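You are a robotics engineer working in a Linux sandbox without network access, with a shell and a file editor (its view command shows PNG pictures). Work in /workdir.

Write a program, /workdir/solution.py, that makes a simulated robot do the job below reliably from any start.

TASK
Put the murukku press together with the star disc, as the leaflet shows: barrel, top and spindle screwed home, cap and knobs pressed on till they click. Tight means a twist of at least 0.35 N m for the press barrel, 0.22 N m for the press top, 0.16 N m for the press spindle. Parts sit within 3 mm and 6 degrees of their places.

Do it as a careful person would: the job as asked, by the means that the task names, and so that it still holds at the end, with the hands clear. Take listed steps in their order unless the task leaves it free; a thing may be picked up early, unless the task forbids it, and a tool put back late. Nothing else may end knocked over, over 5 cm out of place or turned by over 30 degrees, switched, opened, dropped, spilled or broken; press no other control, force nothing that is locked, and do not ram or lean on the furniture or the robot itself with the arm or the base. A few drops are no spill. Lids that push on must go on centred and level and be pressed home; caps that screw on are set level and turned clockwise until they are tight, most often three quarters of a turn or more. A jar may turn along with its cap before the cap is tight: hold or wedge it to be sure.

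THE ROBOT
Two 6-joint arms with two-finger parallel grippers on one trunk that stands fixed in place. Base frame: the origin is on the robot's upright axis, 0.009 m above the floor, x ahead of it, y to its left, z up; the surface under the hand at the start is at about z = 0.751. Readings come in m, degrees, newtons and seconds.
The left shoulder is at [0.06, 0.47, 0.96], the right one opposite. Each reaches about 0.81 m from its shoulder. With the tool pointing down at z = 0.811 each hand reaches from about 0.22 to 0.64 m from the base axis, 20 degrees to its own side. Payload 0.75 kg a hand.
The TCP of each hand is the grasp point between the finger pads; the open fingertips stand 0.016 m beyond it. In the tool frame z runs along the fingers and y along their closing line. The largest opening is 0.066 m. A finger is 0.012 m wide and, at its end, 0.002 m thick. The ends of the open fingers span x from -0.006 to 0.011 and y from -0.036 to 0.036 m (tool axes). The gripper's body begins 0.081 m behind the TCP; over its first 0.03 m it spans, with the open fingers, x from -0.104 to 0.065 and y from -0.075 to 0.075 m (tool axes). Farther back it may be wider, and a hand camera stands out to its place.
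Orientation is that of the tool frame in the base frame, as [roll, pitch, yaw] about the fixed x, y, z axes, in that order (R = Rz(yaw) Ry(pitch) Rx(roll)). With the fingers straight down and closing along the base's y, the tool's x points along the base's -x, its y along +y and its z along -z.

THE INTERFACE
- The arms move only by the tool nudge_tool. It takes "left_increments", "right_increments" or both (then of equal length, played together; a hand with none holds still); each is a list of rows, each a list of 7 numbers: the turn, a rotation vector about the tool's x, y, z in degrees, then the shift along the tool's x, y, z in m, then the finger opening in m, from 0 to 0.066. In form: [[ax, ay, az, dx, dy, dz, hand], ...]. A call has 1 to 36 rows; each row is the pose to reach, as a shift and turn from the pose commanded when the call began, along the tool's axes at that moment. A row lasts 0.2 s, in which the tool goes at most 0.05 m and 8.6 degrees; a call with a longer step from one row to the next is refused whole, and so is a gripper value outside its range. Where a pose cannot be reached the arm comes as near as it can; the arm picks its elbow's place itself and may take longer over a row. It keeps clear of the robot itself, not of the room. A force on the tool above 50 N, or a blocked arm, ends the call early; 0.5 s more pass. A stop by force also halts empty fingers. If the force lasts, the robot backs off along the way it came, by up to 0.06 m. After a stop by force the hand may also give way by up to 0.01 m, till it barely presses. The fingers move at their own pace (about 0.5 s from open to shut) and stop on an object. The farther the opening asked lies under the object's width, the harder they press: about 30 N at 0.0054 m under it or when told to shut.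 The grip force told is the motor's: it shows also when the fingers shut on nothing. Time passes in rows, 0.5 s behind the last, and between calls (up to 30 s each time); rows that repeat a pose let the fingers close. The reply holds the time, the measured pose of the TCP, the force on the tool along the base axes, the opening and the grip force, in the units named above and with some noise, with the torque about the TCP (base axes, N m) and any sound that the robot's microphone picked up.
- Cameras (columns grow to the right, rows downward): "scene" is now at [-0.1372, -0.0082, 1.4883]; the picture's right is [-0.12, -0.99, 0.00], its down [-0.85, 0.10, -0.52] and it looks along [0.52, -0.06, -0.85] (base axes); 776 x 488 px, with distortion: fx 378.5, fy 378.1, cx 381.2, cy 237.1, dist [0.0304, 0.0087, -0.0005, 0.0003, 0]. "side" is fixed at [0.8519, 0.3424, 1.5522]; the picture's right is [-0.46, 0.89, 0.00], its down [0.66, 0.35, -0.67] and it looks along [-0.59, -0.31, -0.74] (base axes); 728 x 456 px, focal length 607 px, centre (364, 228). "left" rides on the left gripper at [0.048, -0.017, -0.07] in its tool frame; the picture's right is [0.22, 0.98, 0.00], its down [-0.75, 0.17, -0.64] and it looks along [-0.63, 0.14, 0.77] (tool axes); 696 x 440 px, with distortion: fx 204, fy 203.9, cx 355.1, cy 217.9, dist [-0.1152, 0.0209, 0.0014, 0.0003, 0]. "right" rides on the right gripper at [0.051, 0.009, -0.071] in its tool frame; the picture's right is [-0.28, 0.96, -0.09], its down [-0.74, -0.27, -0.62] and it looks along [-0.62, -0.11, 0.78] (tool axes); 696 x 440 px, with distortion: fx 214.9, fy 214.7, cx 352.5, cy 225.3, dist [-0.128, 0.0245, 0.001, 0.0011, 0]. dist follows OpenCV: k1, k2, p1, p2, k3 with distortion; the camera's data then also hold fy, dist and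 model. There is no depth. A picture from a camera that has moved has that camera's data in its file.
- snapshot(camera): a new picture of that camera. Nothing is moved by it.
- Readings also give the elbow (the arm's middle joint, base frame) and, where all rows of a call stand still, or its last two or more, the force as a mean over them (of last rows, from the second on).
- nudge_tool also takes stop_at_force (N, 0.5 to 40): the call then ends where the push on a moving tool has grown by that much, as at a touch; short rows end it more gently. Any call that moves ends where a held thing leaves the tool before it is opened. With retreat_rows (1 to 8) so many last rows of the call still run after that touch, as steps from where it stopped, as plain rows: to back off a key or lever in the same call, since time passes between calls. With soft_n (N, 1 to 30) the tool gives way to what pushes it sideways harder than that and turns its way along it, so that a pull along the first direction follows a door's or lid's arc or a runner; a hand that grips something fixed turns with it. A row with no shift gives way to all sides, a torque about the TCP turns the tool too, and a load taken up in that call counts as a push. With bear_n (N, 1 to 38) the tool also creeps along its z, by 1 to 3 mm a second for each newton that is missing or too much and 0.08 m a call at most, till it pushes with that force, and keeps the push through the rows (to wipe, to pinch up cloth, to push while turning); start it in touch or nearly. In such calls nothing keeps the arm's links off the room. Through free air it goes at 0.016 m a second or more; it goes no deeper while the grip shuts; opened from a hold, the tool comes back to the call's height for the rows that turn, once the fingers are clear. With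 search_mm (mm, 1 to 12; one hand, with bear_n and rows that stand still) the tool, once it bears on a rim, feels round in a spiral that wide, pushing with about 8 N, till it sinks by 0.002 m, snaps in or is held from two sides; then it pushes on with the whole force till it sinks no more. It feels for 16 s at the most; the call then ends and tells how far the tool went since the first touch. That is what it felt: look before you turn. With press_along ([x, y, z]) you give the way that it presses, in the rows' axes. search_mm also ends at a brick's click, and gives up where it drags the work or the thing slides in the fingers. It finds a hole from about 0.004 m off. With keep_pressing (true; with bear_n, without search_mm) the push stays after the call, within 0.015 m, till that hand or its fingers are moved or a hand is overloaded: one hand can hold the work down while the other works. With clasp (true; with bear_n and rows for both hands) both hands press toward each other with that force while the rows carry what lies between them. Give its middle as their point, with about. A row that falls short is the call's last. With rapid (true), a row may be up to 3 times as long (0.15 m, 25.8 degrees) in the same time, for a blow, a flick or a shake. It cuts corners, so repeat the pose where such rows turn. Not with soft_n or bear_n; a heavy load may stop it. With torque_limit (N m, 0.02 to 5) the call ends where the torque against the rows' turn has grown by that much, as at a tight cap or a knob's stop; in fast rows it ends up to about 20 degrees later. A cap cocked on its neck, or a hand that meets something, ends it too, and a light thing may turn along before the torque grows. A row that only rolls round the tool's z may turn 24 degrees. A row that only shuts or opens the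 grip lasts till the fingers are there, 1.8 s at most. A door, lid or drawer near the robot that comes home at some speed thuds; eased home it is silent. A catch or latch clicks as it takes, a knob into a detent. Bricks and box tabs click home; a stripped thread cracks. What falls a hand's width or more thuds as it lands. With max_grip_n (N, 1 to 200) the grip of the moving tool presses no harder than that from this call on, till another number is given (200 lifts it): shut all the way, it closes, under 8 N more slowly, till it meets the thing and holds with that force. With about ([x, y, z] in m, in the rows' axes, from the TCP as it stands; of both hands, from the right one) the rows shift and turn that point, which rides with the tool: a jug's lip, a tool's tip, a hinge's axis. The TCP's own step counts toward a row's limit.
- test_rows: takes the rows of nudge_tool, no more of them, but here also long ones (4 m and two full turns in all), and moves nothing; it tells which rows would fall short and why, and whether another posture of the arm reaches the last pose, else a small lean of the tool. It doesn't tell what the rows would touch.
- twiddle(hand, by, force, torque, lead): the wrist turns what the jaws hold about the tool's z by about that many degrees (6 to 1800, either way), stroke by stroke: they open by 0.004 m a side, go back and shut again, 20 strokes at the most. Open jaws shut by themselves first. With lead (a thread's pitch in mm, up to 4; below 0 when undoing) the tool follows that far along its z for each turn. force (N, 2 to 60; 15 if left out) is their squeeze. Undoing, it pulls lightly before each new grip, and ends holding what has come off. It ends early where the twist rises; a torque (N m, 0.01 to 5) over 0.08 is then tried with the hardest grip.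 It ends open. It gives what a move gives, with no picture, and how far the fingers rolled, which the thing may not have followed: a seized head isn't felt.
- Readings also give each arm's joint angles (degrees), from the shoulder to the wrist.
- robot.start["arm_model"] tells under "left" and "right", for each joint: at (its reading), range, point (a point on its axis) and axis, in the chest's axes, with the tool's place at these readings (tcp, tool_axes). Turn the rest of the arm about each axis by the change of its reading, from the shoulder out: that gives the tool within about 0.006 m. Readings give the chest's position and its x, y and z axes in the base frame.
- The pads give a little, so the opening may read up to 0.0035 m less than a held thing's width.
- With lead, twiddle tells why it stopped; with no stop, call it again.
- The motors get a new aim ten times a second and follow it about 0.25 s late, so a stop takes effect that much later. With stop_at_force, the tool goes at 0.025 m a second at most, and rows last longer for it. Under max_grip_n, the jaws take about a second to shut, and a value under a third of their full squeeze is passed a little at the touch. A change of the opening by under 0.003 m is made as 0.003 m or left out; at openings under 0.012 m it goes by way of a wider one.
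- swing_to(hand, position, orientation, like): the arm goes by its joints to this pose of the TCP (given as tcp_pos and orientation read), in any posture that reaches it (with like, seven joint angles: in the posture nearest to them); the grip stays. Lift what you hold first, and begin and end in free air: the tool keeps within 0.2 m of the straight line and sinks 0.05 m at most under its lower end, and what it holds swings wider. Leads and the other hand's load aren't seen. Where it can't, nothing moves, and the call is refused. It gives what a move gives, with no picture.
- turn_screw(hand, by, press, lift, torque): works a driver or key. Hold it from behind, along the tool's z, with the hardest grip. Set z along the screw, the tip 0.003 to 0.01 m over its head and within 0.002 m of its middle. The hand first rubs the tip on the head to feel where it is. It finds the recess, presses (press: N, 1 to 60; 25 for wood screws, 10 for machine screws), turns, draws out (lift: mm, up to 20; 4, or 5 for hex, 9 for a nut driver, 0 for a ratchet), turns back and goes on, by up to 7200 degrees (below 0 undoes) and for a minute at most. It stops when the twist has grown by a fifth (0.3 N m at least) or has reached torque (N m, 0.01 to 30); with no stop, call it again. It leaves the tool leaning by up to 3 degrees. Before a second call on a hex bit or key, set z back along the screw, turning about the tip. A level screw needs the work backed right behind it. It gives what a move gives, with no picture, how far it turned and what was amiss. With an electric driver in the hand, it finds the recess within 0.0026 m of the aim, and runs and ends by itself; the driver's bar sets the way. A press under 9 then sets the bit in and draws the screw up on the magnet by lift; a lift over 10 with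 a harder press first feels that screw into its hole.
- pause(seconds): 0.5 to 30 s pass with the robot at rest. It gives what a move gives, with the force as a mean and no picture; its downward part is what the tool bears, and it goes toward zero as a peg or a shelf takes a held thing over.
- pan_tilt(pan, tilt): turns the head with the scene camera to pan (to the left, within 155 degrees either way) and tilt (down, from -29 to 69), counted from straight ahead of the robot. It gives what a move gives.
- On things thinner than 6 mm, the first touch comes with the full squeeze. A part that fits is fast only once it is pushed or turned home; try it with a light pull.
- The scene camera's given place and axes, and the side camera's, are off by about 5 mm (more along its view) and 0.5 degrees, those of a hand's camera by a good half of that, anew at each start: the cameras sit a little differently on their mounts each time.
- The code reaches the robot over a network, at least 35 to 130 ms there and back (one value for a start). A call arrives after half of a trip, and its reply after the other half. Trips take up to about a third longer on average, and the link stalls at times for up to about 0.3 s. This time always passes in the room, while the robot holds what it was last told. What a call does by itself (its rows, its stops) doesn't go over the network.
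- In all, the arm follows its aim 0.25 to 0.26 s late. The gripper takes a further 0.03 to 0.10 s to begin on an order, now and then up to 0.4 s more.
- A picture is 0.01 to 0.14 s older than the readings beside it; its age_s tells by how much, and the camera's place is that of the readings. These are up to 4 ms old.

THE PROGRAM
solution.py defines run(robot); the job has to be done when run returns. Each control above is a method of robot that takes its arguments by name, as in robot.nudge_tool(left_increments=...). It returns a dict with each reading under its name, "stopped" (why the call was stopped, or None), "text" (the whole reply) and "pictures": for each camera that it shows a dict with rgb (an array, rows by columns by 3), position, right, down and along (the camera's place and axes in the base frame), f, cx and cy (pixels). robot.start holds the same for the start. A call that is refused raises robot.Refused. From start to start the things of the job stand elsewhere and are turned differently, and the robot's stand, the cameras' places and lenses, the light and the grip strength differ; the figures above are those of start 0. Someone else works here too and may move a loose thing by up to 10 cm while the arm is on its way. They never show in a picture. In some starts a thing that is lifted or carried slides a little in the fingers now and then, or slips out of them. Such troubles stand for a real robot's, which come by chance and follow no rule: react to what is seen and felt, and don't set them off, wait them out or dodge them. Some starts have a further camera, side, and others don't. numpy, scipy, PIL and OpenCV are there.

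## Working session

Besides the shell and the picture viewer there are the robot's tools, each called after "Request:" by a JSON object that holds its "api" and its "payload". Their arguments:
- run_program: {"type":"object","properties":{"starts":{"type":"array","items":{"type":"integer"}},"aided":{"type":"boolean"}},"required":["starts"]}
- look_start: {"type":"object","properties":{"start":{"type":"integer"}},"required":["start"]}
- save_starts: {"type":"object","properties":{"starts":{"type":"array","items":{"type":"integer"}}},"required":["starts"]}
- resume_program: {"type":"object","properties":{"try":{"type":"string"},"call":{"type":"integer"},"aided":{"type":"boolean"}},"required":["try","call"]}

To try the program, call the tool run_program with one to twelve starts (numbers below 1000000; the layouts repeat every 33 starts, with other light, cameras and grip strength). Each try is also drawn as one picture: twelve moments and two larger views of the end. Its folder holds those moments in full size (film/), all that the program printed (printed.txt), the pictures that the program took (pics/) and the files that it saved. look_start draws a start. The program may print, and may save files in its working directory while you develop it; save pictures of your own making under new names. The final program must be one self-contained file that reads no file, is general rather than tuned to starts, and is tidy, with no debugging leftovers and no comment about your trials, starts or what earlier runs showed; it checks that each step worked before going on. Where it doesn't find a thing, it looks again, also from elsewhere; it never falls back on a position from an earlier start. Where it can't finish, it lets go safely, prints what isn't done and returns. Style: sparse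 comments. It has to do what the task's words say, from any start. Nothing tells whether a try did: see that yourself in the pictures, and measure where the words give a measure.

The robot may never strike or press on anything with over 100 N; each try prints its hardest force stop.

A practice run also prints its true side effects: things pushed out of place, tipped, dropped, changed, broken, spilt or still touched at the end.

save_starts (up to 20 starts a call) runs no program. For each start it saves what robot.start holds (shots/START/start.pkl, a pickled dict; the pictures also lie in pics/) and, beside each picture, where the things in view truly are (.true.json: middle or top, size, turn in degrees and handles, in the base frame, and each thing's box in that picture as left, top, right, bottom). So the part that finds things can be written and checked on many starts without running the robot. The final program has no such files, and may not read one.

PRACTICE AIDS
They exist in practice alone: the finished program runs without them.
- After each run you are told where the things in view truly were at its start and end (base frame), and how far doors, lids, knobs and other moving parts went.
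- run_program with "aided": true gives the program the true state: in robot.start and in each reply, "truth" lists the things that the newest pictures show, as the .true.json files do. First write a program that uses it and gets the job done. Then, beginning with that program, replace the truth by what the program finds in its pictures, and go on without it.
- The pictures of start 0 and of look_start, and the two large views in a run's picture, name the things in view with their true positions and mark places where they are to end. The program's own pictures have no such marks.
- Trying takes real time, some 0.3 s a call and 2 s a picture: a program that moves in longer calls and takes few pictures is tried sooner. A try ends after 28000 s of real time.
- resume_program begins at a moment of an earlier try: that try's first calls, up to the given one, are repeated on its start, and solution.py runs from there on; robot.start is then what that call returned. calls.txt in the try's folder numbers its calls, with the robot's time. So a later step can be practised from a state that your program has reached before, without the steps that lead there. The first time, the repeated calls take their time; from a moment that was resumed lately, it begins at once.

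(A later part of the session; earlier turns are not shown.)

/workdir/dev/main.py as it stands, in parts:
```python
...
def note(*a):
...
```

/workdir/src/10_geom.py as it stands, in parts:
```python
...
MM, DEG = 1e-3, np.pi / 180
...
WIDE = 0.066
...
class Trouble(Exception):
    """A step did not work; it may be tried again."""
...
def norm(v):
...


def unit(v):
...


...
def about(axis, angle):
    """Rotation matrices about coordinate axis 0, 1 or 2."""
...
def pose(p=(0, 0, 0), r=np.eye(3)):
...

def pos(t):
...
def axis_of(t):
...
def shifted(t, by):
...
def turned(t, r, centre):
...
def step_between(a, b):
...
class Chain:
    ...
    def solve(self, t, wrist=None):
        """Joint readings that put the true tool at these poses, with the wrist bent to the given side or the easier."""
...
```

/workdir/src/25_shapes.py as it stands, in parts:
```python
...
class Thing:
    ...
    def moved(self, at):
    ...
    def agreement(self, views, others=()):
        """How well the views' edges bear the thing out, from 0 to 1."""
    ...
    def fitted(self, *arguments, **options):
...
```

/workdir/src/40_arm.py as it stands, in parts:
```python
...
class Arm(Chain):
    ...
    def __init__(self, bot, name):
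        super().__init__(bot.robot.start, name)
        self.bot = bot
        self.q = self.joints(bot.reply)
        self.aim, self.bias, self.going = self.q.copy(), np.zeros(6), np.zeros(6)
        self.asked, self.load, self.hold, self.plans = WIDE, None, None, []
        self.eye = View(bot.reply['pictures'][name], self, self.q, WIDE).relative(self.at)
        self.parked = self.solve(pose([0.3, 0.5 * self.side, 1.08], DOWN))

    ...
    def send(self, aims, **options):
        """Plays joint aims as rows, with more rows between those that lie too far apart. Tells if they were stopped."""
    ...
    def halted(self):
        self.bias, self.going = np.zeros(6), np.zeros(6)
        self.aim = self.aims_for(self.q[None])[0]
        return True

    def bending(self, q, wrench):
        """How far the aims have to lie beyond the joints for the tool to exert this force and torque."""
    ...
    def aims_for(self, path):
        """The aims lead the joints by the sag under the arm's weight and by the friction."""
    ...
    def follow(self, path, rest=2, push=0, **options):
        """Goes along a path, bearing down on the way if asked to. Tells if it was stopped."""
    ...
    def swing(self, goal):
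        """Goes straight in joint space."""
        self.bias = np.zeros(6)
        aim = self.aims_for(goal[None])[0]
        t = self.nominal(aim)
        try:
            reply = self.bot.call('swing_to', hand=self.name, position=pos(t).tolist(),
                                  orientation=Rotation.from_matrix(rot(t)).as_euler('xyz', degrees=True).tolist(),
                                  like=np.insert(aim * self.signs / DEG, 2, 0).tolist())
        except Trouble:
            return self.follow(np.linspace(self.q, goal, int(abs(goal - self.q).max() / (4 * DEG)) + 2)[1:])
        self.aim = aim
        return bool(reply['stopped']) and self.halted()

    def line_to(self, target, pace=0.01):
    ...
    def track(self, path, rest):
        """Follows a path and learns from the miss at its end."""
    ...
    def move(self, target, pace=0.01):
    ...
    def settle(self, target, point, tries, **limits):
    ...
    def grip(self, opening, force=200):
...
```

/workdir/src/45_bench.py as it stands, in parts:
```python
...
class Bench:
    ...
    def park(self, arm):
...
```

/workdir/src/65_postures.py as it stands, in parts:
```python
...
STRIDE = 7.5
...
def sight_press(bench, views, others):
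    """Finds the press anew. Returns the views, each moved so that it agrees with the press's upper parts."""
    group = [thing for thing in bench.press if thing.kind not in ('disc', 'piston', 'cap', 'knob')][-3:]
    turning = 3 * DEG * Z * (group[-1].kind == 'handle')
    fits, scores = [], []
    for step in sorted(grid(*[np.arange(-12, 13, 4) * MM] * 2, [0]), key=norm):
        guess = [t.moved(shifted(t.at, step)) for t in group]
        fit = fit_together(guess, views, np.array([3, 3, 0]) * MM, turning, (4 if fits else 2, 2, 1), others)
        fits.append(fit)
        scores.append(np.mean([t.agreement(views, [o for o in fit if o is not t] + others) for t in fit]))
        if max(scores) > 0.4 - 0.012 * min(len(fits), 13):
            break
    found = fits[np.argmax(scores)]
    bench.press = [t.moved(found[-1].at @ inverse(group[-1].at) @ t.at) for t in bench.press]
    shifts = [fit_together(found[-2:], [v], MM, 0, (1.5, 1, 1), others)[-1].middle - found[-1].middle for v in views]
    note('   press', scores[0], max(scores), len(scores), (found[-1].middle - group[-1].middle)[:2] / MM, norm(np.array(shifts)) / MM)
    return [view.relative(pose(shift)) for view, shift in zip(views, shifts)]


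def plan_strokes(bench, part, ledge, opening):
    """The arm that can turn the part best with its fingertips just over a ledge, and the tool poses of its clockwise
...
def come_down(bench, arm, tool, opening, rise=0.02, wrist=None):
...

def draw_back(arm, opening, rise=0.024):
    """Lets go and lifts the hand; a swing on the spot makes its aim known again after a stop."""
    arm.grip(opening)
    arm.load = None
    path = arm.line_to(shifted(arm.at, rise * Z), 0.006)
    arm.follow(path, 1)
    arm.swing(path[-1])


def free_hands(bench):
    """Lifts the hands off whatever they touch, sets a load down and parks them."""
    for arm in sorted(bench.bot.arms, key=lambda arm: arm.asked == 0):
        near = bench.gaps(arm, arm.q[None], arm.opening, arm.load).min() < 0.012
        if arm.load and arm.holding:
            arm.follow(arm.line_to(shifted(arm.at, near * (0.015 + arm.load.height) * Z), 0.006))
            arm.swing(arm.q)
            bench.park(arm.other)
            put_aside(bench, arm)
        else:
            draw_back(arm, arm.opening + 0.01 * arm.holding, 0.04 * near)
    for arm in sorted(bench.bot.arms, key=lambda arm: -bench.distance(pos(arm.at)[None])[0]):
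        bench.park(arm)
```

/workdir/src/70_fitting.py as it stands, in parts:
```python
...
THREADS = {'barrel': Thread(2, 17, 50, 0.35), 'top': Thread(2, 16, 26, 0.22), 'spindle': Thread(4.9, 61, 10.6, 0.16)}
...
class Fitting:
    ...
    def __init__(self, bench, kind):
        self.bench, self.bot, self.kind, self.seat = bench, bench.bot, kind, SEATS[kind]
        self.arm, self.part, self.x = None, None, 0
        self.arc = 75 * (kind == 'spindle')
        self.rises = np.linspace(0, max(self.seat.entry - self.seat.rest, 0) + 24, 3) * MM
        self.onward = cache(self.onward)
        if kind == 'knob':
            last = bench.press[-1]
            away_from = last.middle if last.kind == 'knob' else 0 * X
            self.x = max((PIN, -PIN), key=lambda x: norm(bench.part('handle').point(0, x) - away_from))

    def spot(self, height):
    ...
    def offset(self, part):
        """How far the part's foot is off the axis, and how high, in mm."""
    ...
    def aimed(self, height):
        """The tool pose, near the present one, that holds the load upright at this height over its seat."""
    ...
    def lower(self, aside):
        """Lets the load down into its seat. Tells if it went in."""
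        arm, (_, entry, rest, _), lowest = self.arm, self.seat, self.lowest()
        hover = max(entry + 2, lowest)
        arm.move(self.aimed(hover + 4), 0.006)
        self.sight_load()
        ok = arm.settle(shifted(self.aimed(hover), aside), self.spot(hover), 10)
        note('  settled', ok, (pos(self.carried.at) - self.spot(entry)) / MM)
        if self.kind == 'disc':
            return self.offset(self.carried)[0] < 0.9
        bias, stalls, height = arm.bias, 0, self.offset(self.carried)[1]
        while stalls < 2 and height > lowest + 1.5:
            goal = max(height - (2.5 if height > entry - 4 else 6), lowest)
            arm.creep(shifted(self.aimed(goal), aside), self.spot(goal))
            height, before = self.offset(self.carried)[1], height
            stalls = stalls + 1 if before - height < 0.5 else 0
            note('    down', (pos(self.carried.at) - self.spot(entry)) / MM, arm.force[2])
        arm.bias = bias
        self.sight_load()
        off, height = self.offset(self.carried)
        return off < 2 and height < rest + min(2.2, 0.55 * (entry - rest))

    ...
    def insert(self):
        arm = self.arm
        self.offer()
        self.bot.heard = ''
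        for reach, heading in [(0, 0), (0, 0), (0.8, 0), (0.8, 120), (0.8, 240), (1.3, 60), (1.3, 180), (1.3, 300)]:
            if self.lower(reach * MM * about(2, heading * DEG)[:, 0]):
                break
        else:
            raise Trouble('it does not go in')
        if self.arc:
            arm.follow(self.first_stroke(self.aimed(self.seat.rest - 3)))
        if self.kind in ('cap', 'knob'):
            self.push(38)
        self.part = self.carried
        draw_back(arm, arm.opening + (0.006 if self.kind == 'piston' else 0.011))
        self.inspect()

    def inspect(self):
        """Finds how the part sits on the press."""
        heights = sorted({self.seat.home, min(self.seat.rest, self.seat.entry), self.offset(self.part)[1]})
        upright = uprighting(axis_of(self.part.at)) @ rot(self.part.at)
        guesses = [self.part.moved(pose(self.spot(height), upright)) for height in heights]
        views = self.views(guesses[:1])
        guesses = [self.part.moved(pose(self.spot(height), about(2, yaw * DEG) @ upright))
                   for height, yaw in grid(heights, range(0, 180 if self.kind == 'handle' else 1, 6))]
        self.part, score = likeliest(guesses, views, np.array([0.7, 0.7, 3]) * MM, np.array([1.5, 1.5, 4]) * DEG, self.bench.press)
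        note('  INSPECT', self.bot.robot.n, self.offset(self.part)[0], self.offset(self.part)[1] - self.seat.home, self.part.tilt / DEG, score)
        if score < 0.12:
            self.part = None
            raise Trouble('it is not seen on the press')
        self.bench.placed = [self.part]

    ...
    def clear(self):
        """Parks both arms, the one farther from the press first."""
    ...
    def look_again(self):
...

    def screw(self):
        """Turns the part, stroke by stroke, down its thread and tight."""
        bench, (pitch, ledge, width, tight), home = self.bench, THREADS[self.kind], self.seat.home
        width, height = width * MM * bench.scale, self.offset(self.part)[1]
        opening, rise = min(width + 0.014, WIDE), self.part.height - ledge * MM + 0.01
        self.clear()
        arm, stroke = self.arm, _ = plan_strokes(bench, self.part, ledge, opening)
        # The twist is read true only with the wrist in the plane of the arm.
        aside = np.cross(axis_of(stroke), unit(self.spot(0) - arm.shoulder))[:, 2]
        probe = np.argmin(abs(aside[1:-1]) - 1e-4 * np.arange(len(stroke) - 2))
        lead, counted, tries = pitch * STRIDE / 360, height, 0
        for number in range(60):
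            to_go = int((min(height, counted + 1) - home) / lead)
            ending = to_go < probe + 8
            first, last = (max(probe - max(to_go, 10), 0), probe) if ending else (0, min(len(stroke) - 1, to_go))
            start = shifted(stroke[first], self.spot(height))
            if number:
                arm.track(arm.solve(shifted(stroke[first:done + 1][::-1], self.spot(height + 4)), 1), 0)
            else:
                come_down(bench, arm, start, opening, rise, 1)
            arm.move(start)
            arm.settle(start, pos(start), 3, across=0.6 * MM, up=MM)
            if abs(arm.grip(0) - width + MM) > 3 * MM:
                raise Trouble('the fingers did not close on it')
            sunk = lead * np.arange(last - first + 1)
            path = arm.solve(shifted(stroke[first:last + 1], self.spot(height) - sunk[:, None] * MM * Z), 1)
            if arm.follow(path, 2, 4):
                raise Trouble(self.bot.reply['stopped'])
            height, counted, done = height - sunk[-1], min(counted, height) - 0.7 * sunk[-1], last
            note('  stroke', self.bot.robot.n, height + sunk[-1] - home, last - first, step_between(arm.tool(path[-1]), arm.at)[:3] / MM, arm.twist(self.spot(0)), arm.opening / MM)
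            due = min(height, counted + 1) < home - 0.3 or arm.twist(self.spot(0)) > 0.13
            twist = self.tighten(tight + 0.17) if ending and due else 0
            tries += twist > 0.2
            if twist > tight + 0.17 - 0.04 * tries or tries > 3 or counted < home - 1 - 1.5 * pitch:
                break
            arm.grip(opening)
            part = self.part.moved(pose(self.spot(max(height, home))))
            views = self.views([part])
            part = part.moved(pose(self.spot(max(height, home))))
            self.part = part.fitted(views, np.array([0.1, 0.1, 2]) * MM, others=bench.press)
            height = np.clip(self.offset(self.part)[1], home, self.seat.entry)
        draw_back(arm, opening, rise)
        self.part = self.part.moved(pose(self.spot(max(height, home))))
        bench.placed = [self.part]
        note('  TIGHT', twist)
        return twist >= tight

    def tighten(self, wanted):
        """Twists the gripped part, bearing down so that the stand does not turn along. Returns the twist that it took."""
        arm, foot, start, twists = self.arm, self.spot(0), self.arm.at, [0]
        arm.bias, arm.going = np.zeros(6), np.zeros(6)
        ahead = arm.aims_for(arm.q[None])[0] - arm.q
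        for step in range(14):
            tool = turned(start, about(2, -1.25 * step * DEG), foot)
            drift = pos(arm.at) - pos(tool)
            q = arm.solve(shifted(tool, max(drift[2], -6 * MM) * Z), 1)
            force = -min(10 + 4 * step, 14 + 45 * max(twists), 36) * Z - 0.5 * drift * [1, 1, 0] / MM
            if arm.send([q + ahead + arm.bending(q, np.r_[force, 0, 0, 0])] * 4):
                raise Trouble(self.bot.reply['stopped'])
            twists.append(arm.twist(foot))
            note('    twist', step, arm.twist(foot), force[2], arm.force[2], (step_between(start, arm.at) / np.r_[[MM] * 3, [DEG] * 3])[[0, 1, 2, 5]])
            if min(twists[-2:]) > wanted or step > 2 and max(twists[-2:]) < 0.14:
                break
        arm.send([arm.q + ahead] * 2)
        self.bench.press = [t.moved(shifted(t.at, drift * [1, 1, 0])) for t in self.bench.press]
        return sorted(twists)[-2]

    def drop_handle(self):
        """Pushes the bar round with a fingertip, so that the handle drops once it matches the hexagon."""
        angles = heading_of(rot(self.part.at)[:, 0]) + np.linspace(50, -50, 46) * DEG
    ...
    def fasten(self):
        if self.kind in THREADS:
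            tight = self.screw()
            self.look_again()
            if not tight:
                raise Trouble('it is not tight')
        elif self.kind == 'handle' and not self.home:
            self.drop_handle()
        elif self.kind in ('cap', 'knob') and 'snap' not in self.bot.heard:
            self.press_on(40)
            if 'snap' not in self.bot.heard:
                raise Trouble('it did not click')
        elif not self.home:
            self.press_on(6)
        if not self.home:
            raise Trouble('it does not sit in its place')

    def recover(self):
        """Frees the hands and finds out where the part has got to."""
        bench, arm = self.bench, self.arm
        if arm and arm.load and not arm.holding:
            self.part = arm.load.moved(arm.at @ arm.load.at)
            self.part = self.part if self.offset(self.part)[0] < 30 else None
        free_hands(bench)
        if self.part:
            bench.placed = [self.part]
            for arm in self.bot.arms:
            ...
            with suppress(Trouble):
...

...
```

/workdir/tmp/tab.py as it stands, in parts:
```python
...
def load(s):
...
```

```bash
cd /workdir && cat src/25_shapes.py src/10_geom.py; cat dev/main.py dev/rec.py mk.sh; cat tmp/ed.py
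```

```text
# ---------------------------------------------------------------- shapes

class Lathe:
    """A profile (radius, height; mm, anticlockwise) turned about z, drawn out along x by stretch and set at x."""
    CELL, BORDER = 0.25 * MM, 30 * MM

    def __init__(self, profile, stretch=0, x=0):
        self.profile, self.stretch, self.x = np.array(profile, float) * MM, stretch * MM, x * MM

    @cached_property
    def field(self):
        size = ((self.profile.max(0) + [self.BORDER, 2 * self.BORDER]) / self.CELL).astype(int)
        solid = np.zeros(size[::-1], np.uint8)
        cv2.fillPoly(solid, [np.int32((self.profile + [0, self.BORDER]) / self.CELL * 16)], 1, shift=4)
        outside, inside = ndimage.distance_transform_edt(1 - solid), ndimage.distance_transform_edt(solid)
        return np.float32((outside - inside + solid) * self.CELL)

    def distance(self, p):
        r = np.hypot(np.maximum(abs(p[..., 0] - self.x) - self.stretch, 0), p[..., 1])
        cell = np.stack([r, p[..., 2] + self.BORDER], -1) / self.CELL
        within = np.clip(cell, 0, np.array(self.field.shape[::-1]) - 1.01)
        return sample(self.field, within) + norm(cell - within) * self.CELL

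    def edges(self, eye, spacing):
        """Points and tangents of the creases and outlines that face the eye, and the profile index of each."""
        eye = eye - self.x * X
        ahead = np.roll(self.profile, -1, 0) - self.profile
        normal = unit(ahead[:, ::-1] * [1, -1])
        earlier = np.roll(normal, 1, 0)
        radius = self.profile[:, 0]
        counts = np.ceil((2 * np.pi * radius + 4 * self.stretch) / spacing * (radius > 0)).astype(int)
        k = np.repeat(np.arange(len(radius)), counts)
        r, share = radius[k], np.concatenate([(np.arange(n) + 0.5) / n for n in counts if n])
        half, run = np.where(share < 0.5, 1, -1), share % 0.5 * (2 * np.pi * r + 4 * self.stretch)
        angle = np.minimum(run / r, np.pi)
        out = half[:, None] * np.c_[np.sin(angle), -np.cos(angle), 0 * r]
        points = r[:, None] * out + np.c_[half * (self.stretch - run + angle * r), 0 * r, self.profile[k, 1]]
        sight = unit(eye - points)
        sight = np.c_[(sight * out).sum(1), sight[:, 2]]
        a, b = (sight * normal[k]).sum(1), (sight * earlier[k]).sum(1)
        convex = (earlier[:, 0] * normal[:, 1] > earlier[:, 1] * normal[:, 0])[k]
        sharp = ((normal * earlier).sum(1) < 0.65)[k]
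        keep = (a * b < 0) & convex | (a > 0) & (b > 0) & sharp
        found = [(points[keep], np.cross(Z, out[keep]), k[keep].astype(float))]

        counts = np.round(norm(ahead) / spacing * (radius > 0)).astype(int)
        k = np.repeat(np.arange(len(radius)), counts)
        share = np.concatenate([(np.arange(n) + 0.5) / max(n, 1) for n in counts])
        r, z = (self.profile[k] + share[:, None] * ahead[k]).T
        with np.errstate(all='ignore'):
            swing = np.arccos((r + (z - eye[2]) * normal[k, 1] / normal[k, 0]) / norm(eye[:2]))
        keep = np.isfinite(swing) & (normal[k, 0] > 0)
        for side in (1, -1):
            angle = np.arctan2(eye[1], eye[0]) + side * swing[keep]
            out = np.c_[np.cos(angle), np.sin(angle), 0 * angle]
            points = r[keep, None] * out + np.c_[np.sign(out[:, 0]) * self.stretch, 0 * angle, z[keep]]
            found.append((points, unit(ahead[k[keep], :1] * out + ahead[k[keep], 1:] * Z), (k + share)[keep]))
        points, tangents, index = (np.concatenate(column) for column in zip(*found))
        return points + self.x * X, tangents, index


class Slab:
    """A board, by the pose of its underside and its sides in mm."""

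    def __init__(self, at, sides):
        self.at, self.half = at, np.array(sides) * MM / 2
        self.middle, self.extent = apply(at, self.half * Z), norm(self.half)

    def distance(self, points):
        beyond = abs((points - self.middle) @ rot(self.at)) - self.half
        return norm(np.maximum(beyond, 0)) + np.minimum(beyond.max(-1), 0)


class Thing:
    """A part where it is believed to be."""

    def __init__(self, kind, at, scale=1.0):
        self.kind, self.at, self.scale = kind, at, scale
        self.lathes = SHAPES[kind]

    def moved(self, at):
        return Thing(self.kind, at, self.scale)

    @property
    def height(self):
        return self.scale * max(lathe.profile[:, 1].max() for lathe in self.lathes)

    @property
    def radius(self):
        return self.scale * max(lathe.profile[:, 0].max() + lathe.stretch for lathe in self.lathes)

    @property
    def extent(self):
        return np.hypot(self.radius, self.height / 2)

    @property
    def middle(self):
        return apply(self.at, self.height / 2 * Z)

    @property
    def tilt(self):
        return np.arccos(np.clip(axis_of(self.at)[2], -1, 1))

    def point(self, z, x=0):
        """A point of the part, given in mm of its drawing."""
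        return apply(self.at, np.array([x, 0, z]) * MM * self.scale)

    def distance(self, points):
        local = (points - pos(self.at)) @ rot(self.at) / self.scale
        return self.scale * np.min([lathe.distance(local) for lathe in self.lathes], 0)

    def hides(self, points, eye):
        way = unit(eye - points)
        nearest = ((self.middle - points) * way).sum(1)
        test = (norm(points + nearest[:, None] * way - self.middle) < self.extent) & (nearest > -self.extent)
        if not test.any():
            return test
        first = np.maximum(nearest[test] - self.extent, 0.8 * MM)[:, None]
        lengths = first + (nearest[test, None] + self.extent - first) * np.linspace(0, 1, 36) ** 1.4
        hidden = np.zeros(len(points), bool)
        hidden[test] = (self.distance(points[test, None] + lengths[..., None] * way[test, None]) < -0.25 * MM).any(1)
        return hidden

    def edges(self, eye, spacing, others=()):
        """The edge points and tangents that are seen from the eye."""
        local_eye = (eye - pos(self.at)) @ rot(self.at) / self.scale
        found = [lathe.edges(local_eye, max(spacing, self.extent / 30)) for lathe in self.lathes]
        points = apply(self.at, self.scale * np.vstack([f[0] for f in found]))
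        tangents = np.vstack([f[1] for f in found]) @ rot(self.at).T
        for thing in (self, *others):
            seen = ~thing.hides(points, eye)
            points, tangents = points[seen], tangents[seen]
        return points, tangents

    def edges_in(self, view, others=()):
        points, tangents = self.edges(pos(view.pose), 2 * view.scale_at(self.middle), others)
        seen = view.shows(points)
        return points[seen], tangents[seen]

    def skin(self):
        """Points on the surface."""
        rings = [about(2, np.arange(12) * 30 * DEG)[:, None] @ np.insert(lathe.profile, 1, 0, 1)[..., None]
                 for lathe in self.lathes]
        points = [ring.reshape(-1, 3) + (lathe.x + lathe.stretch * np.sign(ring.reshape(-1, 3))) * X
                  for ring, lathe in zip(rings, self.lathes)]
        return apply(self.at, self.scale * np.vstack(points))

    def flipped(self):
        return self.moved(self.at @ pose(self.height * Z, about(0, np.pi)))

    def levelled(self):
        """The thing stood straight, on whichever end is lower."""
        r = uprighting(axis_of(self.at) * np.sign(axis_of(self.at)[2]))
        return self.moved(pose(self.middle, r) @ pose(-self.middle) @ self.at)

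    def agreement(self, views, others=()):
        """How well the views' edges bear the thing out, from 0 to 1."""
        edges = [(view, *self.edges_in(view, others)) for view in views]
        return np.concatenate([np.zeros(10)] + [view.edge_match(p, t) for view, p, t in edges if len(p)]).mean()

    def fitted(self, *arguments, **options):
        return fit_together([self], *arguments, **options)[0]


def fit_together(things, views, shift, tilt=0, reaches=(3, 1.5, 1), others=(), growth=0):
    """The things, moved as one onto their edges in the views; shift, tilt and growth tell how far they may be off."""
    middle = things[-1].middle

    def placed(x):
        r = turn(x[3:6])
        return [Thing(t.kind, pose(middle + x[:3] + (1 + x[6]) * r @ (pos(t.at) - middle), r @ rot(t.at)),
                      t.scale * (1 + x[6])) for t in things]

    def edges(x):
        group = placed(x)
        for view in views:
            found = [t.edges_in(view, [o for o in (*group, *others) if o is not t]) for t in group]
            points, tangents = (np.vstack(column) for column in zip(*found))
            local = (points - middle - x[:3]) @ turn(x[3:6]) / (1 + x[6])
            yield view, lambda y, local=local: middle + y[:3] + (1 + y[6]) * local @ turn(y[3:6]).T, tangents

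    spread = np.r_[shift * np.ones(3), tilt * np.ones(3), growth] + 1e-6
    return placed(fit_edges(edges, np.zeros(7), spread, reaches)[0])
"""Puts the murukku press together with two soft arms, by eye and by touch."""
from collections import namedtuple
from contextlib import suppress
from copy import copy
from functools import cache, cached_property
from itertools import product

import cv2
import numpy as np
from scipy import ndimage, sparse
from scipy.sparse.csgraph import connected_components
from scipy.spatial import ConvexHull, cKDTree
from scipy.spatial.transform import Rotation

MM, DEG = 1e-3, np.pi / 180
X, Y, Z = np.eye(3)
DOWN = np.diag([-1.0, 1.0, -1.0])
WIDE = 0.066
ROUGH_TABLE = 0.758


class Trouble(Exception):
    """A step did not work; it may be tried again."""


# ---------------------------------------------------------------- geometry

def norm(v):
    return np.linalg.norm(v, axis=-1)


def unit(v):
    return v / np.maximum(norm(v), 1e-12)[..., None]


def wrap(angle, period=2 * np.pi):
    return (angle + period / 2) % period - period / 2


def heading_of(v):
    return np.arctan2(v[..., 1], v[..., 0])


def turn(vector):
    return Rotation.from_rotvec(vector).as_matrix()


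def turn_of(matrix):
    return Rotation.from_matrix(matrix).as_rotvec()


def uprighting(axis):
    """The least rotation that makes this axis point up."""
    across = np.cross(axis, Z)
    return turn(unit(across) * np.arctan2(norm(across), axis[2]))


def about(axis, angle):
    """Rotation matrices about coordinate axis 0, 1 or 2."""
    angle = np.asarray(angle, float)
    i, j = (axis + 1) % 3, (axis + 2) % 3
    m = np.zeros(angle.shape + (3, 3))
    m[..., axis, axis] = 1
    m[..., i, i] = m[..., j, j] = np.cos(angle)
    m[..., j, i] = np.sin(angle)
    m[..., i, j] = -m[..., j, i]
    return m


def skew(v):
    return np.cross(np.eye(3), v[..., None, :])


def pose(p=(0, 0, 0), r=np.eye(3)):
    p = np.asarray(p, float)
    t = np.zeros(np.broadcast_shapes(p.shape[:-1], r.shape[:-2]) + (4, 4))
    t[..., :3, :3], t[..., :3, 3], t[..., 3, 3] = r, p, 1
    return t


def pos(t):
    return t[..., :3, 3]


def rot(t):
    return t[..., :3, :3]


def axis_of(t):
    return t[..., :3, 2]


def inverse(t):
    return np.linalg.inv(t)


def apply(t, points):
    """Points (n, 3) under one pose or a stack of poses."""
    return points @ np.swapaxes(rot(t), -1, -2) + (pos(t)[..., None, :] if np.ndim(points) > 1 else pos(t))


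def shifted(t, by):
    return pose(pos(t) + by, rot(t))


def turned(t, r, centre):
    return pose(centre, r) @ pose(-centre) @ t


def nudged(t, step):
    return pose(pos(t) + step[:3], turn(step[3:]) @ rot(t))


def step_between(a, b):
    return np.r_[pos(b) - pos(a), turn_of(rot(b) @ rot(a).T)]


def grid(*axes):
    return np.stack(np.meshgrid(*axes, indexing='ij'), -1).reshape(-1, len(axes))


class Chain:
    """An arm's kinematics, as it is read and as it truly is."""
    # joint zeros, base shift, camera shift, camera tilt
    SPREAD = np.r_[np.array([0.6, 0.4, 0.6, 3, 3, 3]) * DEG, [6 * MM] * 3, [5 * MM] * 3, [0.3 * DEG] * 2]

    def __init__(self, start, name):
        model = start['arm_model'][name]
        points = np.array(model['point'])
        upper = points[3] - points[1]
        self.name = name
        self.side = 1 if name == 'left' else -1
        self.signs = np.array([-self.side, 1, 1, -self.side, 1, -self.side])
        self.shoulder = points[1] + start['chest position']
        self.upper, self.fore = norm(upper), norm(points[5] - points[3])
        self.hand = norm(model['tcp'] - points[5])
        ahead = about(2, -self.side * model['at'][0] * DEG) @ X
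        self.crook = np.arctan2(upper @ ahead, upper[2]) - model['at'][1] * DEG
        self.limits = np.delete(model['range'], 2, 0) * DEG
        self.errors = np.zeros(len(self.SPREAD))
        self.tcp = np.array([-0.3, 0.6, 0]) * MM

    def links(self, q):
        """Elbow, wrist and tool pose of the faultless arm."""
        base = about(2, q[..., 0])
        fore = base @ about(1, q[..., 1] + q[..., 2])
        r = fore @ about(2, q[..., 3]) @ about(1, q[..., 4]) @ about(2, q[..., 5])
        elbow = self.shoulder + self.upper * (base @ about(1, q[..., 1] + self.crook))[..., 2]
        wrist = elbow + self.fore * fore[..., 2]
        return elbow, wrist, pose(wrist + self.hand * r[..., 2], r)

    def nominal(self, q):
        return self.links(q)[2]

    def flange(self, q, errors):
        return shifted(self.nominal(q + errors[:6]), errors[6:9])

    def tool(self, q):
        return self.flange(q, self.errors) @ pose(self.tcp)

    def camera(self, q, read, errors):
        mount = inverse(self.nominal(q)) @ read
        return self.flange(q, errors) @ nudged(mount, np.r_[errors[9:], 0])

    def jacobian(self, q):
        t = self.tool(q + np.vstack([np.zeros(6), 1e-5 * np.eye(6)]))
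        return np.array([step_between(t[0], b) for b in t[1:]]).T / 1e-5

    def solve(self, t, wrist=None):
        """Joint readings that put the true tool at these poses, with the wrist bent to the given side or the easier."""
        w = pos(t) - rot(t) @ (self.tcp + self.hand * Z) - self.errors[6:9] - self.shoulder
        a, b = self.upper, self.fore
        bend = np.arccos(np.clip((norm(w) ** 2 - a * a - b * b) / (2 * a * b), -1, 1))
        heading = np.arctan2(w[..., 1], w[..., 0])
        lift = np.arctan2(norm(w[..., :2]), w[..., 2]) - np.arctan2(b * np.sin(bend), a + b * np.cos(bend))
        m = np.swapaxes(about(2, heading) @ about(1, lift + bend), -1, -2) @ rot(t)
        down, up = (np.stack([heading, lift - self.crook, bend + self.crook,
                              np.arctan2(s * m[..., 1, 2], s * m[..., 0, 2]), s * np.arccos(np.clip(m[..., 2, 2], -1, 1)),
                              np.arctan2(s * m[..., 2, 1], -s * m[..., 2, 0])], -1) - self.errors[:6] for s in (1, -1))
        if wrist is None:
            wrist = norm(up[..., 3::2] * [1.3, 1]) - norm(down[..., 3::2] * [1.3, 1])
        return np.where(np.asarray(wrist)[..., None] >= 0, down, up)

    def slack(self, q):
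        """How far the joints are from their stops, a straight elbow and a straight wrist."""
        stops = np.minimum(q - self.limits[:, 0], self.limits[:, 1] - q) - abs(self.errors[:6])
        return np.min([stops.min(-1) - 3 * DEG, q[..., 2] - self.crook - 16 * DEG, abs(q[..., 4]) - 12 * DEG], 0)

    def joints(self, reply):
        """The joint readings, made finer with the tool's reading."""
        q = np.delete(reply[self.name + '_joint angles'], 2) * self.signs * DEG
        read = pose(reply[self.name + '_tcp_pos'],
                    Rotation.from_euler('xyz', reply[self.name + '_orientation'], degrees=True).as_matrix())
        t = self.nominal(q + np.vstack([np.zeros(6), 1e-5 * np.eye(6)]))
        weight = np.r_[[15.0] * 3, [1.0] * 3]
        j = np.array([step_between(t[0], b) * weight for b in t[1:]]).T / 1e-5
        return q + np.linalg.solve(j.T @ j + np.eye(6), j.T @ (step_between(t[0], read) * weight))

_B = []
_N = {'stand': 'press stand', 'disc': 'star disc', 'piston': 'press piston', 'handle': 'cross handle', 'barrel': 'press barrel', 'top': 'press top', 'spindle': 'press spindle', 'cap': 'spindle cap', 'knob': 'wooden knob'}
def note(*a):
    b = _B[0]; T = b.bot.robot.truth; x = []
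    if T and a[0].strip() in ('load', 'INSPECT', 'TIGHT', 'TROUBLE', 'stroke'):
        st = [t for t in T if t['name'] == 'press stand']; k = STEPS[min(len(b.press) - 1, 8)]; ps = [t for t in T if t['name'] == _N[k]]
        if st and ps:
            p = max(ps, key=lambda t: t['centre'][2]); x = ['T', np.int32(np.round((np.array(p['centre']) - st[0]['centre']) / MM)), 'y%d t%d' % (p['yaw'], p['tilt']), 'S', np.int32(np.round(np.array(st[0]['centre'][:2]) / MM)), 'y%d' % st[0]['yaw']]
    say(*[np.round(v, 1) if isinstance(v, np.ndarray) else v for v in a], *x)
def _key(r): return 'mark_%d_%d_%d.pkl' % (r['clock'], r['left_tcp_pos'][2] * 1e3, r['right_tcp_pos'][2] * 1e3)
def mark(b, name):
    r = b.bot.call('pause', seconds=.5); tt = lambda l: [(t.kind, t.at, t.scale) for t in l]
    _pk.dump((r['clock'], r['left_tcp_pos'] + r['right_tcp_pos'], b.level, b.scale, b.card, b.front, tt(b.press), tt(b.loose), [(x.at, x.half * 2 / MM) for x in b.boards],
              [{k: getattr(a, k) for k in ('errors', 'aim', 'bias', 'going', 'asked', 'white', 'parked')} | {'eye': vars(a.eye) | {'chain': None}} for a in b.bot.arms],
              {k: b.bot.robot.start[k] for k in ('arm_model', 'pictures', 'chest position')}), open('mark_%d.pkl' % b.bot.robot.n, 'wb'))
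    say('MARK', name, b.bot.robot.n, 'clock', int(r['clock']), 'real', int(_time.time() - _T0))
def restore(robot):
    import glob
    S = [_pk.load(open(f, 'rb')) for f in glob.glob('/workdir/runs/%s*/mark_*.pkl' % open('/workdir/tmp/from').read().strip())]; r = robot.start
    S = min(S, key=lambda s: abs(s[0] - r['clock']) + 1e3 * norm(np.subtract(s[1], r['left_tcp_pos'] + r['right_tcp_pos']))); say('resumed', S[0], r['clock'])
    r.update(S[-1]); b = Bench(Bot(robot)); b.level, b.scale, b.card, b.front = S[2:6]; b.unseen = 0
    b.press, b.loose = [[Thing(*t) for t in l] for l in S[6:8]]; b.boards = [Slab(*x) for x in S[8]]
    for a, d in zip(b.bot.arms, S[9]): vars(a.eye).update(d.pop('eye')); vars(a).update(d)
    return b
_T0 = _time.time()
def run(robot):
    robot = Rec(robot)
    try:
        if robot.start['clock'] > 1: bench = restore(robot); _B.append(bench)
        else: bench = Bench(Bot(robot)); _B.append(bench); survey(bench); mark(bench, 'survey')
        for kind in STEPS[len(bench.press) - 1:]:
            say('====', kind); Fitting(bench, kind).carry_out(); mark(bench, kind)
        say('ALL DONE')
    except Exception:
        say(*[l for l in _tb.format_exc().split('\n') if '~' not in l and '^' not in l][-5:])

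import pickle as _pk, os as _os, traceback as _tb, time as _time
np.set_printoptions(precision=2, suppress=True, linewidth=220)
class Rec:
    def __init__(s, robot):
        s._r = robot; s.Refused = robot.Refused; s.start = dict(robot.start); s.n = 0; s.f = open('log.pkl', 'wb'); s.truth = {}
        s._log('start', {}, s.start)
    def _log(s, name, kw, rep):
        r = dict(rep); r['pictures'] = {c: {k: v for k, v in p.items() if k != 'rgb'} for c, p in (rep.get('pictures') or {}).items()}
        if rep.get('truth'): s.truth = rep['truth']
        _pk.dump((s.n, name, kw, r), s.f); s.f.flush()
    def __getattr__(s, name):
        def f(**kw):
            s.n += 1; rep = getattr(s._r, name)(**kw); s._log(name, kw, rep); return rep
        return f
_out = open('out.txt', 'w')
def _fmt(x): return "%.3g" % x if isinstance(x, (float, np.floating)) else "(" + " ".join(map(_fmt, x)) + ")" if isinstance(x, (tuple, list)) else str(x)
def say(*a): print(*map(_fmt, a), file=_out, flush=True)
#!/bin/sh
cd /workdir && cat src/[0-9]*.py dev/rec.py "$@" > solution.py && python -m py_compile solution.py
import re
def sub(f,a,b,n=1):
    f=[x for x in __import__('glob').glob('/workdir/src/%s*'%f)][0] if f[0].isdigit() else f
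    s=open(f).read(); assert s.count(a)>=1,('missing',a); assert n==0 or s.count(a)==n,('count',s.count(a),a); open(f,'w').write(s.replace(a,b))
def fun(f,name,new):
    """replace a def (function or method) by new text"""
    f=[x for x in __import__('glob').glob('/workdir/src/%s*'%f)][0]
    s=open(f).read(); m=re.search(r'^( *)def %s\(.*\n(?:(?:\1 +.*)?\n)*'%name,s,re.M); assert m,name
    old=m.group(0); tail=old[len(old.rstrip('\n')):]
    open(f,'w').write(s.replace(old,new.strip('\n')+tail if new else ''))
```

```bash
cd /workdir && cat > tmp/e1.py <<'EOF'
from tmp.ed import *
sub('70', """        self.arm, self.part, self.x = None, None, 0
""", """        self.arm, self.part, self.tight, self.x = None, None, False, 0
""")
sub('70', """        hover = max(entry + 2, lowest)
        arm.move(self.aimed(hover + 4), 0.006)
""", """        hover = max(entry + 2, lowest)
        arm.move(self.aimed(hover + 4), 0.006)
""")
sub('70', """            if self.lower(reach * MM * about(2, heading * DEG)[:, 0]):
                break
""", """            if self.lower(reach * MM * about(2, heading * DEG)[:, 0]) or self.kind in THREADS and not comes_along(arm):
                break
""")
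sub('65', """def free_hands(bench):""", '''def comes_along(arm):
    """Tries the load with a light pull."""
    start = arm.at
    arm.follow(arm.line_to(shifted(start, 0.008 * Z), 0.004))
    return pos(arm.at)[2] > pos(start)[2] + 0.003


def free_hands(bench):''')
sub('70', """        if arm and arm.load and not arm.holding:
            self.part = arm.load.moved(arm.at @ arm.load.at)
            self.part = self.part if self.offset(self.part)[0] < 30 else None
""", """        if arm and arm.load and not (arm.holding and comes_along(arm)):
            self.part = arm.load.moved(arm.at @ arm.load.at)
            self.part, arm.load = self.part if self.offset(self.part)[0] < 30 else None, None
""")
sub('70', """        heights = sorted({self.seat.home, min(self.seat.rest, self.seat.entry), self.offset(self.part)[1]})
""", """        (_, entry, rest, home), height = self.seat, self.offset(self.part)[1]
        heights = [np.clip(height, home, entry)] if self.kind in THREADS else sorted({home, min(rest, entry), height})
""")
sub('65', """        scores.append(np.mean([t.agreement(views, [o for o in fit if o is not t] + others) for t in fit]))
        if max(scores) > 0.4 - 0.012 * min(len(fits), 13):
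""", """        scores.append(np.mean([t.agreement(views, [o for o in fit if o is not t] + others) for t in fit])
                      - 1.5 * norm(fit[-1].middle - group[-1].middle))
        if max(scores) > 0.4 - 0.012 * min(len(fits), 6):
""")
fun('70', 'screw', '''
    def screw(self):
        """Turns the part, stroke by stroke, down its thread. Tells if it got tight."""
        bench, (pitch, ledge, width, tight), home = self.bench, THREADS[self.kind], self.seat.home
        width, height = width * MM * bench.scale, self.offset(self.part)[1]
        opening, rise = min(width + 0.014, WIDE), self.part.height - ledge * MM + 0.01
        self.clear()
        arm, stroke = self.arm, _ = plan_strokes(bench, self.part, ledge, opening)
        # The twist is read true only with the wrist in the plane of the arm.
        aside = np.cross(axis_of(stroke), unit(self.spot(0) - arm.shoulder))[:, 2]
        probe = np.argmin(abs(aside[1:-1]) - 1e-4 * np.arange(len(stroke) - 2))
        lead, counted, limit, tries, snug = pitch * STRIDE / 360, height, tight + 0.05, 0, False
        for number in range(60):
            to_go = int((min(height, counted + 1) - home) / lead)
            ending = snug or to_go < probe + 8
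            last = probe if ending else min(len(stroke) - 1, to_go)
            first = last if snug else max(last - max(to_go, 10), 0)
            start = shifted(stroke[first], self.spot(height))
            if number:
                back = np.linspace(done, first, abs(done - first) + 1).round().astype(int)
                arm.track(arm.solve(shifted(stroke[back], self.spot(height + 4)), 1), 0)
            else:
                come_down(bench, arm, start, opening, rise, 1)
            arm.move(start)
            arm.settle(start, pos(start), 3, across=0.6 * MM, up=MM)
            if abs(arm.grip(0) - width + MM) > 3 * MM:
                raise Trouble('the fingers did not close on it')
            sunk = lead * np.arange(last - first + 1)
            path = arm.solve(shifted(stroke[first:last + 1], self.spot(height) - sunk[:, None] * MM * Z), 1)
            stopped = not snug and arm.follow(path, 2, 4, torque_limit=limit)
            reached = norm(path - arm.q).argmin()
            height, counted, done = height - sunk[reached], min(counted, height) - 0.7 * sunk[reached], first + reached
            note('  stroke', self.bot.robot.n, height + sunk[reached] - home, reached, last - first, step_between(arm.tool(path[reached]), arm.at)[:3] / MM, arm.twist(self.spot(0)), arm.opening / MM, stopped and self.bot.reply['stopped'][:30])
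            due = snug or ending and not stopped and (min(height, counted + 1) < home - 0.3 or arm.twist(self.spot(0)) > 0.13)
            twist = self.tighten(tight + 0.17) if due else 0
            tries += twist > 0.2
            if twist > tight + 0.17 - 0.04 * tries or tries > 3 or counted < home - 1 - 1.5 * pitch:
                break
            snug, limit = stopped and height < home + 1.5, limit + 0.07 * stopped
            arm.grip(opening)
            arm.anchor()
            part = self.part.moved(pose(self.spot(max(height, home))))
            views = self.views([part])
            part = part.moved(pose(self.spot(max(height, home))))
            self.part = part.fitted(views, np.array([0.1, 0.1, 2]) * MM, others=bench.press)
            height = np.clip(self.offset(self.part)[1], home, self.seat.entry)
        draw_back(arm, opening, rise)
        self.part = self.part.moved(pose(self.spot(max(height, home))))
        bench.placed = [self.part]
        note('  TIGHT', twist)
        return twist >= tight
''')
fun('70', 'tighten', '''
    def tighten(self, wanted):
        """Twists the gripped part, bearing down harder while the stand turns along. Returns the twist that it took."""
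        arm, foot, start, twists, push = self.arm, self.spot(0), self.arm.at, [0, 0], 12
        arm.bias, arm.going = np.zeros(6), np.zeros(6)
        ahead = arm.aims_for(arm.q[None])[0] - arm.q
        for step in range(16):
            tool = turned(start, about(2, -1.25 * step * DEG), foot)
            drift = pos(arm.at) - pos(tool)
            q = arm.solve(shifted(tool, max(drift[2], -6 * MM) * Z), 1)
            force = -push * Z - 0.5 * drift * [1, 1, 0] / MM
            if arm.send([q + ahead + arm.bending(q, np.r_[force, 0, 0, 0])] * 4):
                break
            twists.append(arm.twist(foot))
            note('    twist', step, arm.twist(foot), push, arm.force, (step_between(start, arm.at) / np.r_[[MM] * 3, [DEG] * 3])[[0, 1, 2, 5]])
            if min(twists[-2:]) > wanted or step > 2 and max(twists[-2:]) < 0.14:
                break
            push = min(push + min(4 * (twists[-1] < twists[-2] + 0.1), 0.6 * (42 - norm(arm.force))), 34)
        arm.send([arm.q + ahead] * 2)
        self.bench.press = [t.moved(shifted(t.at, drift * [1, 1, 0])) for t in self.bench.press]
        return sorted(twists)[-2]
''')
sub('70', """        if self.kind in THREADS:
            tight = self.screw()
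            self.look_again()
            if not tight:
                raise Trouble('it is not tight')
""", """        if self.kind in THREADS:
            if not (self.tight and self.home):
                self.tight = self.screw()
                self.look_again()
            if not self.tight:
                raise Trouble('it is not tight')
""")
sub('40', """        self.aim, self.bias, self.going = self.q.copy(), np.zeros(6), np.zeros(6)
""", """        self.aim, self.bias, self.going, self.unsure = self.q.copy(), np.zeros(6), np.zeros(6), True
""")
sub('40', """        self.bias, self.going = np.zeros(6), np.zeros(6)
        self.aim = self.aims_for(self.q[None])[0]
        return True
""", '''        self.bias, self.going, self.unsure = np.zeros(6), np.zeros(6), True
        self.aim = self.aims_for(self.q[None])[0]
        return True

    def anchor(self):
        """A swing on the spot makes the aim known again after a stop."""
        if self.unsure:
            self.swing(self.q)
''')
sub('40', """        self.aim = aim
        return bool""", """        self.aim, self.unsure = aim, False
        return bool""")
fun('65', 'draw_back', '''
def draw_back(arm, opening, rise=0.024):
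    arm.grip(opening)
    arm.load = None
    path = arm.line_to(shifted(arm.at, rise * Z), 0.006)
    arm.follow(path, 1)
    arm.swing(path[-1])
''')
sub('65', """            arm.swing(arm.q)
            bench.park(arm.other)""", """            arm.anchor()
            bench.park(arm.other)""")
EOF
./py tmp/e1.py && ./mk.sh dev/main.py && grep -n "torque_limit" -r runs/*/calls.txt | head -5; ls runs | tail -5
```

```text
031_start6
032_start6
033_start6
034_start1
034_start17
```

Request:
{"api": "run_program", "payload": {"starts": [17,0], "aided": true}}

```text
start 17: the program ran to its end; ended at 512 s after 415 calls; force stops 0; side effects: none; picture: runs/035_start17/film.png
truly, at the start (base frame, m): press stand middle [0.516, -0.059, 0.806], turned -69.0 degrees; star disc middle [0.405, 0.146, 0.787], turned 113.0 degrees; press piston middle [0.502, 0.098, 0.812], turned 91.0 degrees; cross handle middle [0.516, -0.383, 0.789], turned 39.0 degrees; press barrel middle [0.497, 0.327, 0.795], turned -99.0 degrees; press top middle [0.346, 0.301, 0.785], turned 22.0 degrees; press spindle middle [0.679, -0.207, 0.779], turned 176.0 degrees; spindle cap middle [0.519, -0.32, 0.783], turned -26.0 degrees; wooden knob middle [0.466, -0.292, 0.784], turned -177.0 degrees; wooden knob middle [0.689, -0.312, 0.78], turned -85.0 degrees; ribbon disc middle [0.426, 0.067, 0.787], turned -75.0 degrees; pinhole disc middle [0.388, 0.215, 0.787], turned -75.0 degrees; disc board middle [0.452, 0.153, 0.777], turned -75.0 degrees; spindle board middle [0.559, -0.282, 0.788], turned -83.0 degrees; murukku leaflet middle [0.667, 0.108, 0.902], turned -75.0 degrees
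truly, at the end (base frame, m): press stand middle [0.516, -0.06, 0.806], turned -69.0 degrees; star disc middle [0.516, -0.062, 0.832], turned 50.0 degrees; press piston middle [0.498, 0.101, 0.812], turned 90.0 degrees; cross handle middle [0.516, -0.383, 0.789], turned 39.0 degrees; press barrel middle [0.533, 0.058, 0.8], turned 12.0 degrees; press top middle [0.346, 0.301, 0.785], turned 22.0 degrees; press spindle middle [0.679, -0.207, 0.779], turned 176.0 degrees; spindle cap middle [0.519, -0.32, 0.783], turned -26.0 degrees; wooden knob middle [0.466, -0.292, 0.784], turned -177.0 degrees; wooden knob middle [0.689, -0.312, 0.78], turned -85.0 degrees; ribbon disc middle [0.426, 0.067, 0.787], turned -75.0 degrees; murukku leaflet middle [0.67, 0.11, 0.902], turned -75.0 degrees; spindle board middle [0.559, -0.282, 0.788], turned -83.0 degrees; disc board middle [0.452, 0.153, 0.777], turned -75.0 degrees; press lever middle [0.388, 0.58, 0.837], turned to -0.0 degrees (shut 0.0, open 140.0); press plate middle [0.359, 0.599, 0.803], turned to -0.0 degrees (shut 0.0, open 112.0)
truly, parts that move: press lever turns from 0 (shut) to 140 (open) degrees: -0 at the start, -0 to -0 on the way, -0 at the end; press plate turns from 0 (shut) to 112 (open) degrees: -0 at the start, -0 to -0 on the way, -0 at the end
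barrel: the fingers did not close on it
barrel: the fingers did not close on it
barrel: the fingers did not close on it
barrel: the fingers did not close on it
barrel: the fingers did not close on it
barrel: the fingers did not close on it

start 0: the program ran to its end; ended at 1129 s after 977 calls; force stops 0; side effects: none; picture: runs/035_start0/film.png
truly, at the start (base frame, m): press stand middle [0.413, -0.03, 0.79], turned -84.0 degrees; star disc middle [0.329, 0.19, 0.77], turned -84.0 degrees; press piston middle [0.388, 0.383, 0.788], turned 20.0 degrees; cross handle middle [0.467, -0.204, 0.772], turned 30.0 degrees; press barrel middle [0.428, 0.273, 0.797], turned -17.0 degrees; press top middle [0.448, 0.1, 0.776], turned -23.0 degrees; press spindle middle [0.308, -0.074, 0.761], turned 145.0 degrees; spindle cap middle [0.331, -0.365, 0.757], turned 45.0 degrees; wooden knob middle [0.489, -0.323, 0.771], turned -129.0 degrees; wooden knob middle [0.428, -0.299, 0.771], turned 114.0 degrees; spindle board middle [0.417, -0.233, 0.77], turned -94.0 degrees; ribbon disc middle [0.332, 0.107, 0.77], turned -92.0 degrees; disc board middle [0.387, 0.187, 0.76], turned -92.0 degrees; pinhole disc middle [0.336, 0.27, 0.77], turned -92.0 degrees; murukku leaflet middle [0.6, 0.104, 0.884], turned -90.0 degrees
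truly, at the end (base frame, m): press stand middle [0.446, 0.058, 0.79], turned -71.0 degrees; star disc middle [0.446, 0.06, 0.817], turned 162.0 degrees; press piston middle [0.384, 0.419, 0.788], turned 6.0 degrees; cross handle middle [0.467, -0.204, 0.772], turned 30.0 degrees; press barrel middle [0.446, 0.058, 0.861], turned -71.0 degrees; press top middle [0.475, 0.246, 0.776], turned -17.0 degrees; press spindle middle [0.308, -0.074, 0.761], turned 145.0 degrees; spindle cap middle [0.331, -0.365, 0.757], turned 45.0 degrees; wooden knob middle [0.489, -0.323, 0.771], turned -129.0 degrees; wooden knob middle [0.428, -0.299, 0.771], turned 114.0 degrees; press lever middle [0.455, 0.697, 0.819], turned to -0.0 degrees (shut 0.0, open 140.0); press plate middle [0.429, 0.674, 0.785], turned to -0.0 degrees (shut 0.0, open 112.0); pinhole disc middle [0.33, 0.317, 0.766], turned -87.0 degrees; puri press middle [0.427, 0.674, 0.785], turned -51.0 degrees; bottle cap middle [0.564, -0.515, 0.769], turned -14.0 degrees; disc board middle [0.384, 0.273, 0.76], turned -81.0 degrees
truly, parts that move: press lever turns from 0 (shut) to 140 (open) degrees: -0 at the start, -0 to -0 on the way, -0 at the end; press plate turns from 0 (shut) to 112 (open) degrees: -0 at the start, -0 to -0 on the way, -0 at the end
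barrel: the fingers did not close on it
barrel: it is not to be seen
barrel: it is not to be seen
barrel: it is not to be seen
barrel: it is not to be seen
barrel: it is not to be seen
```

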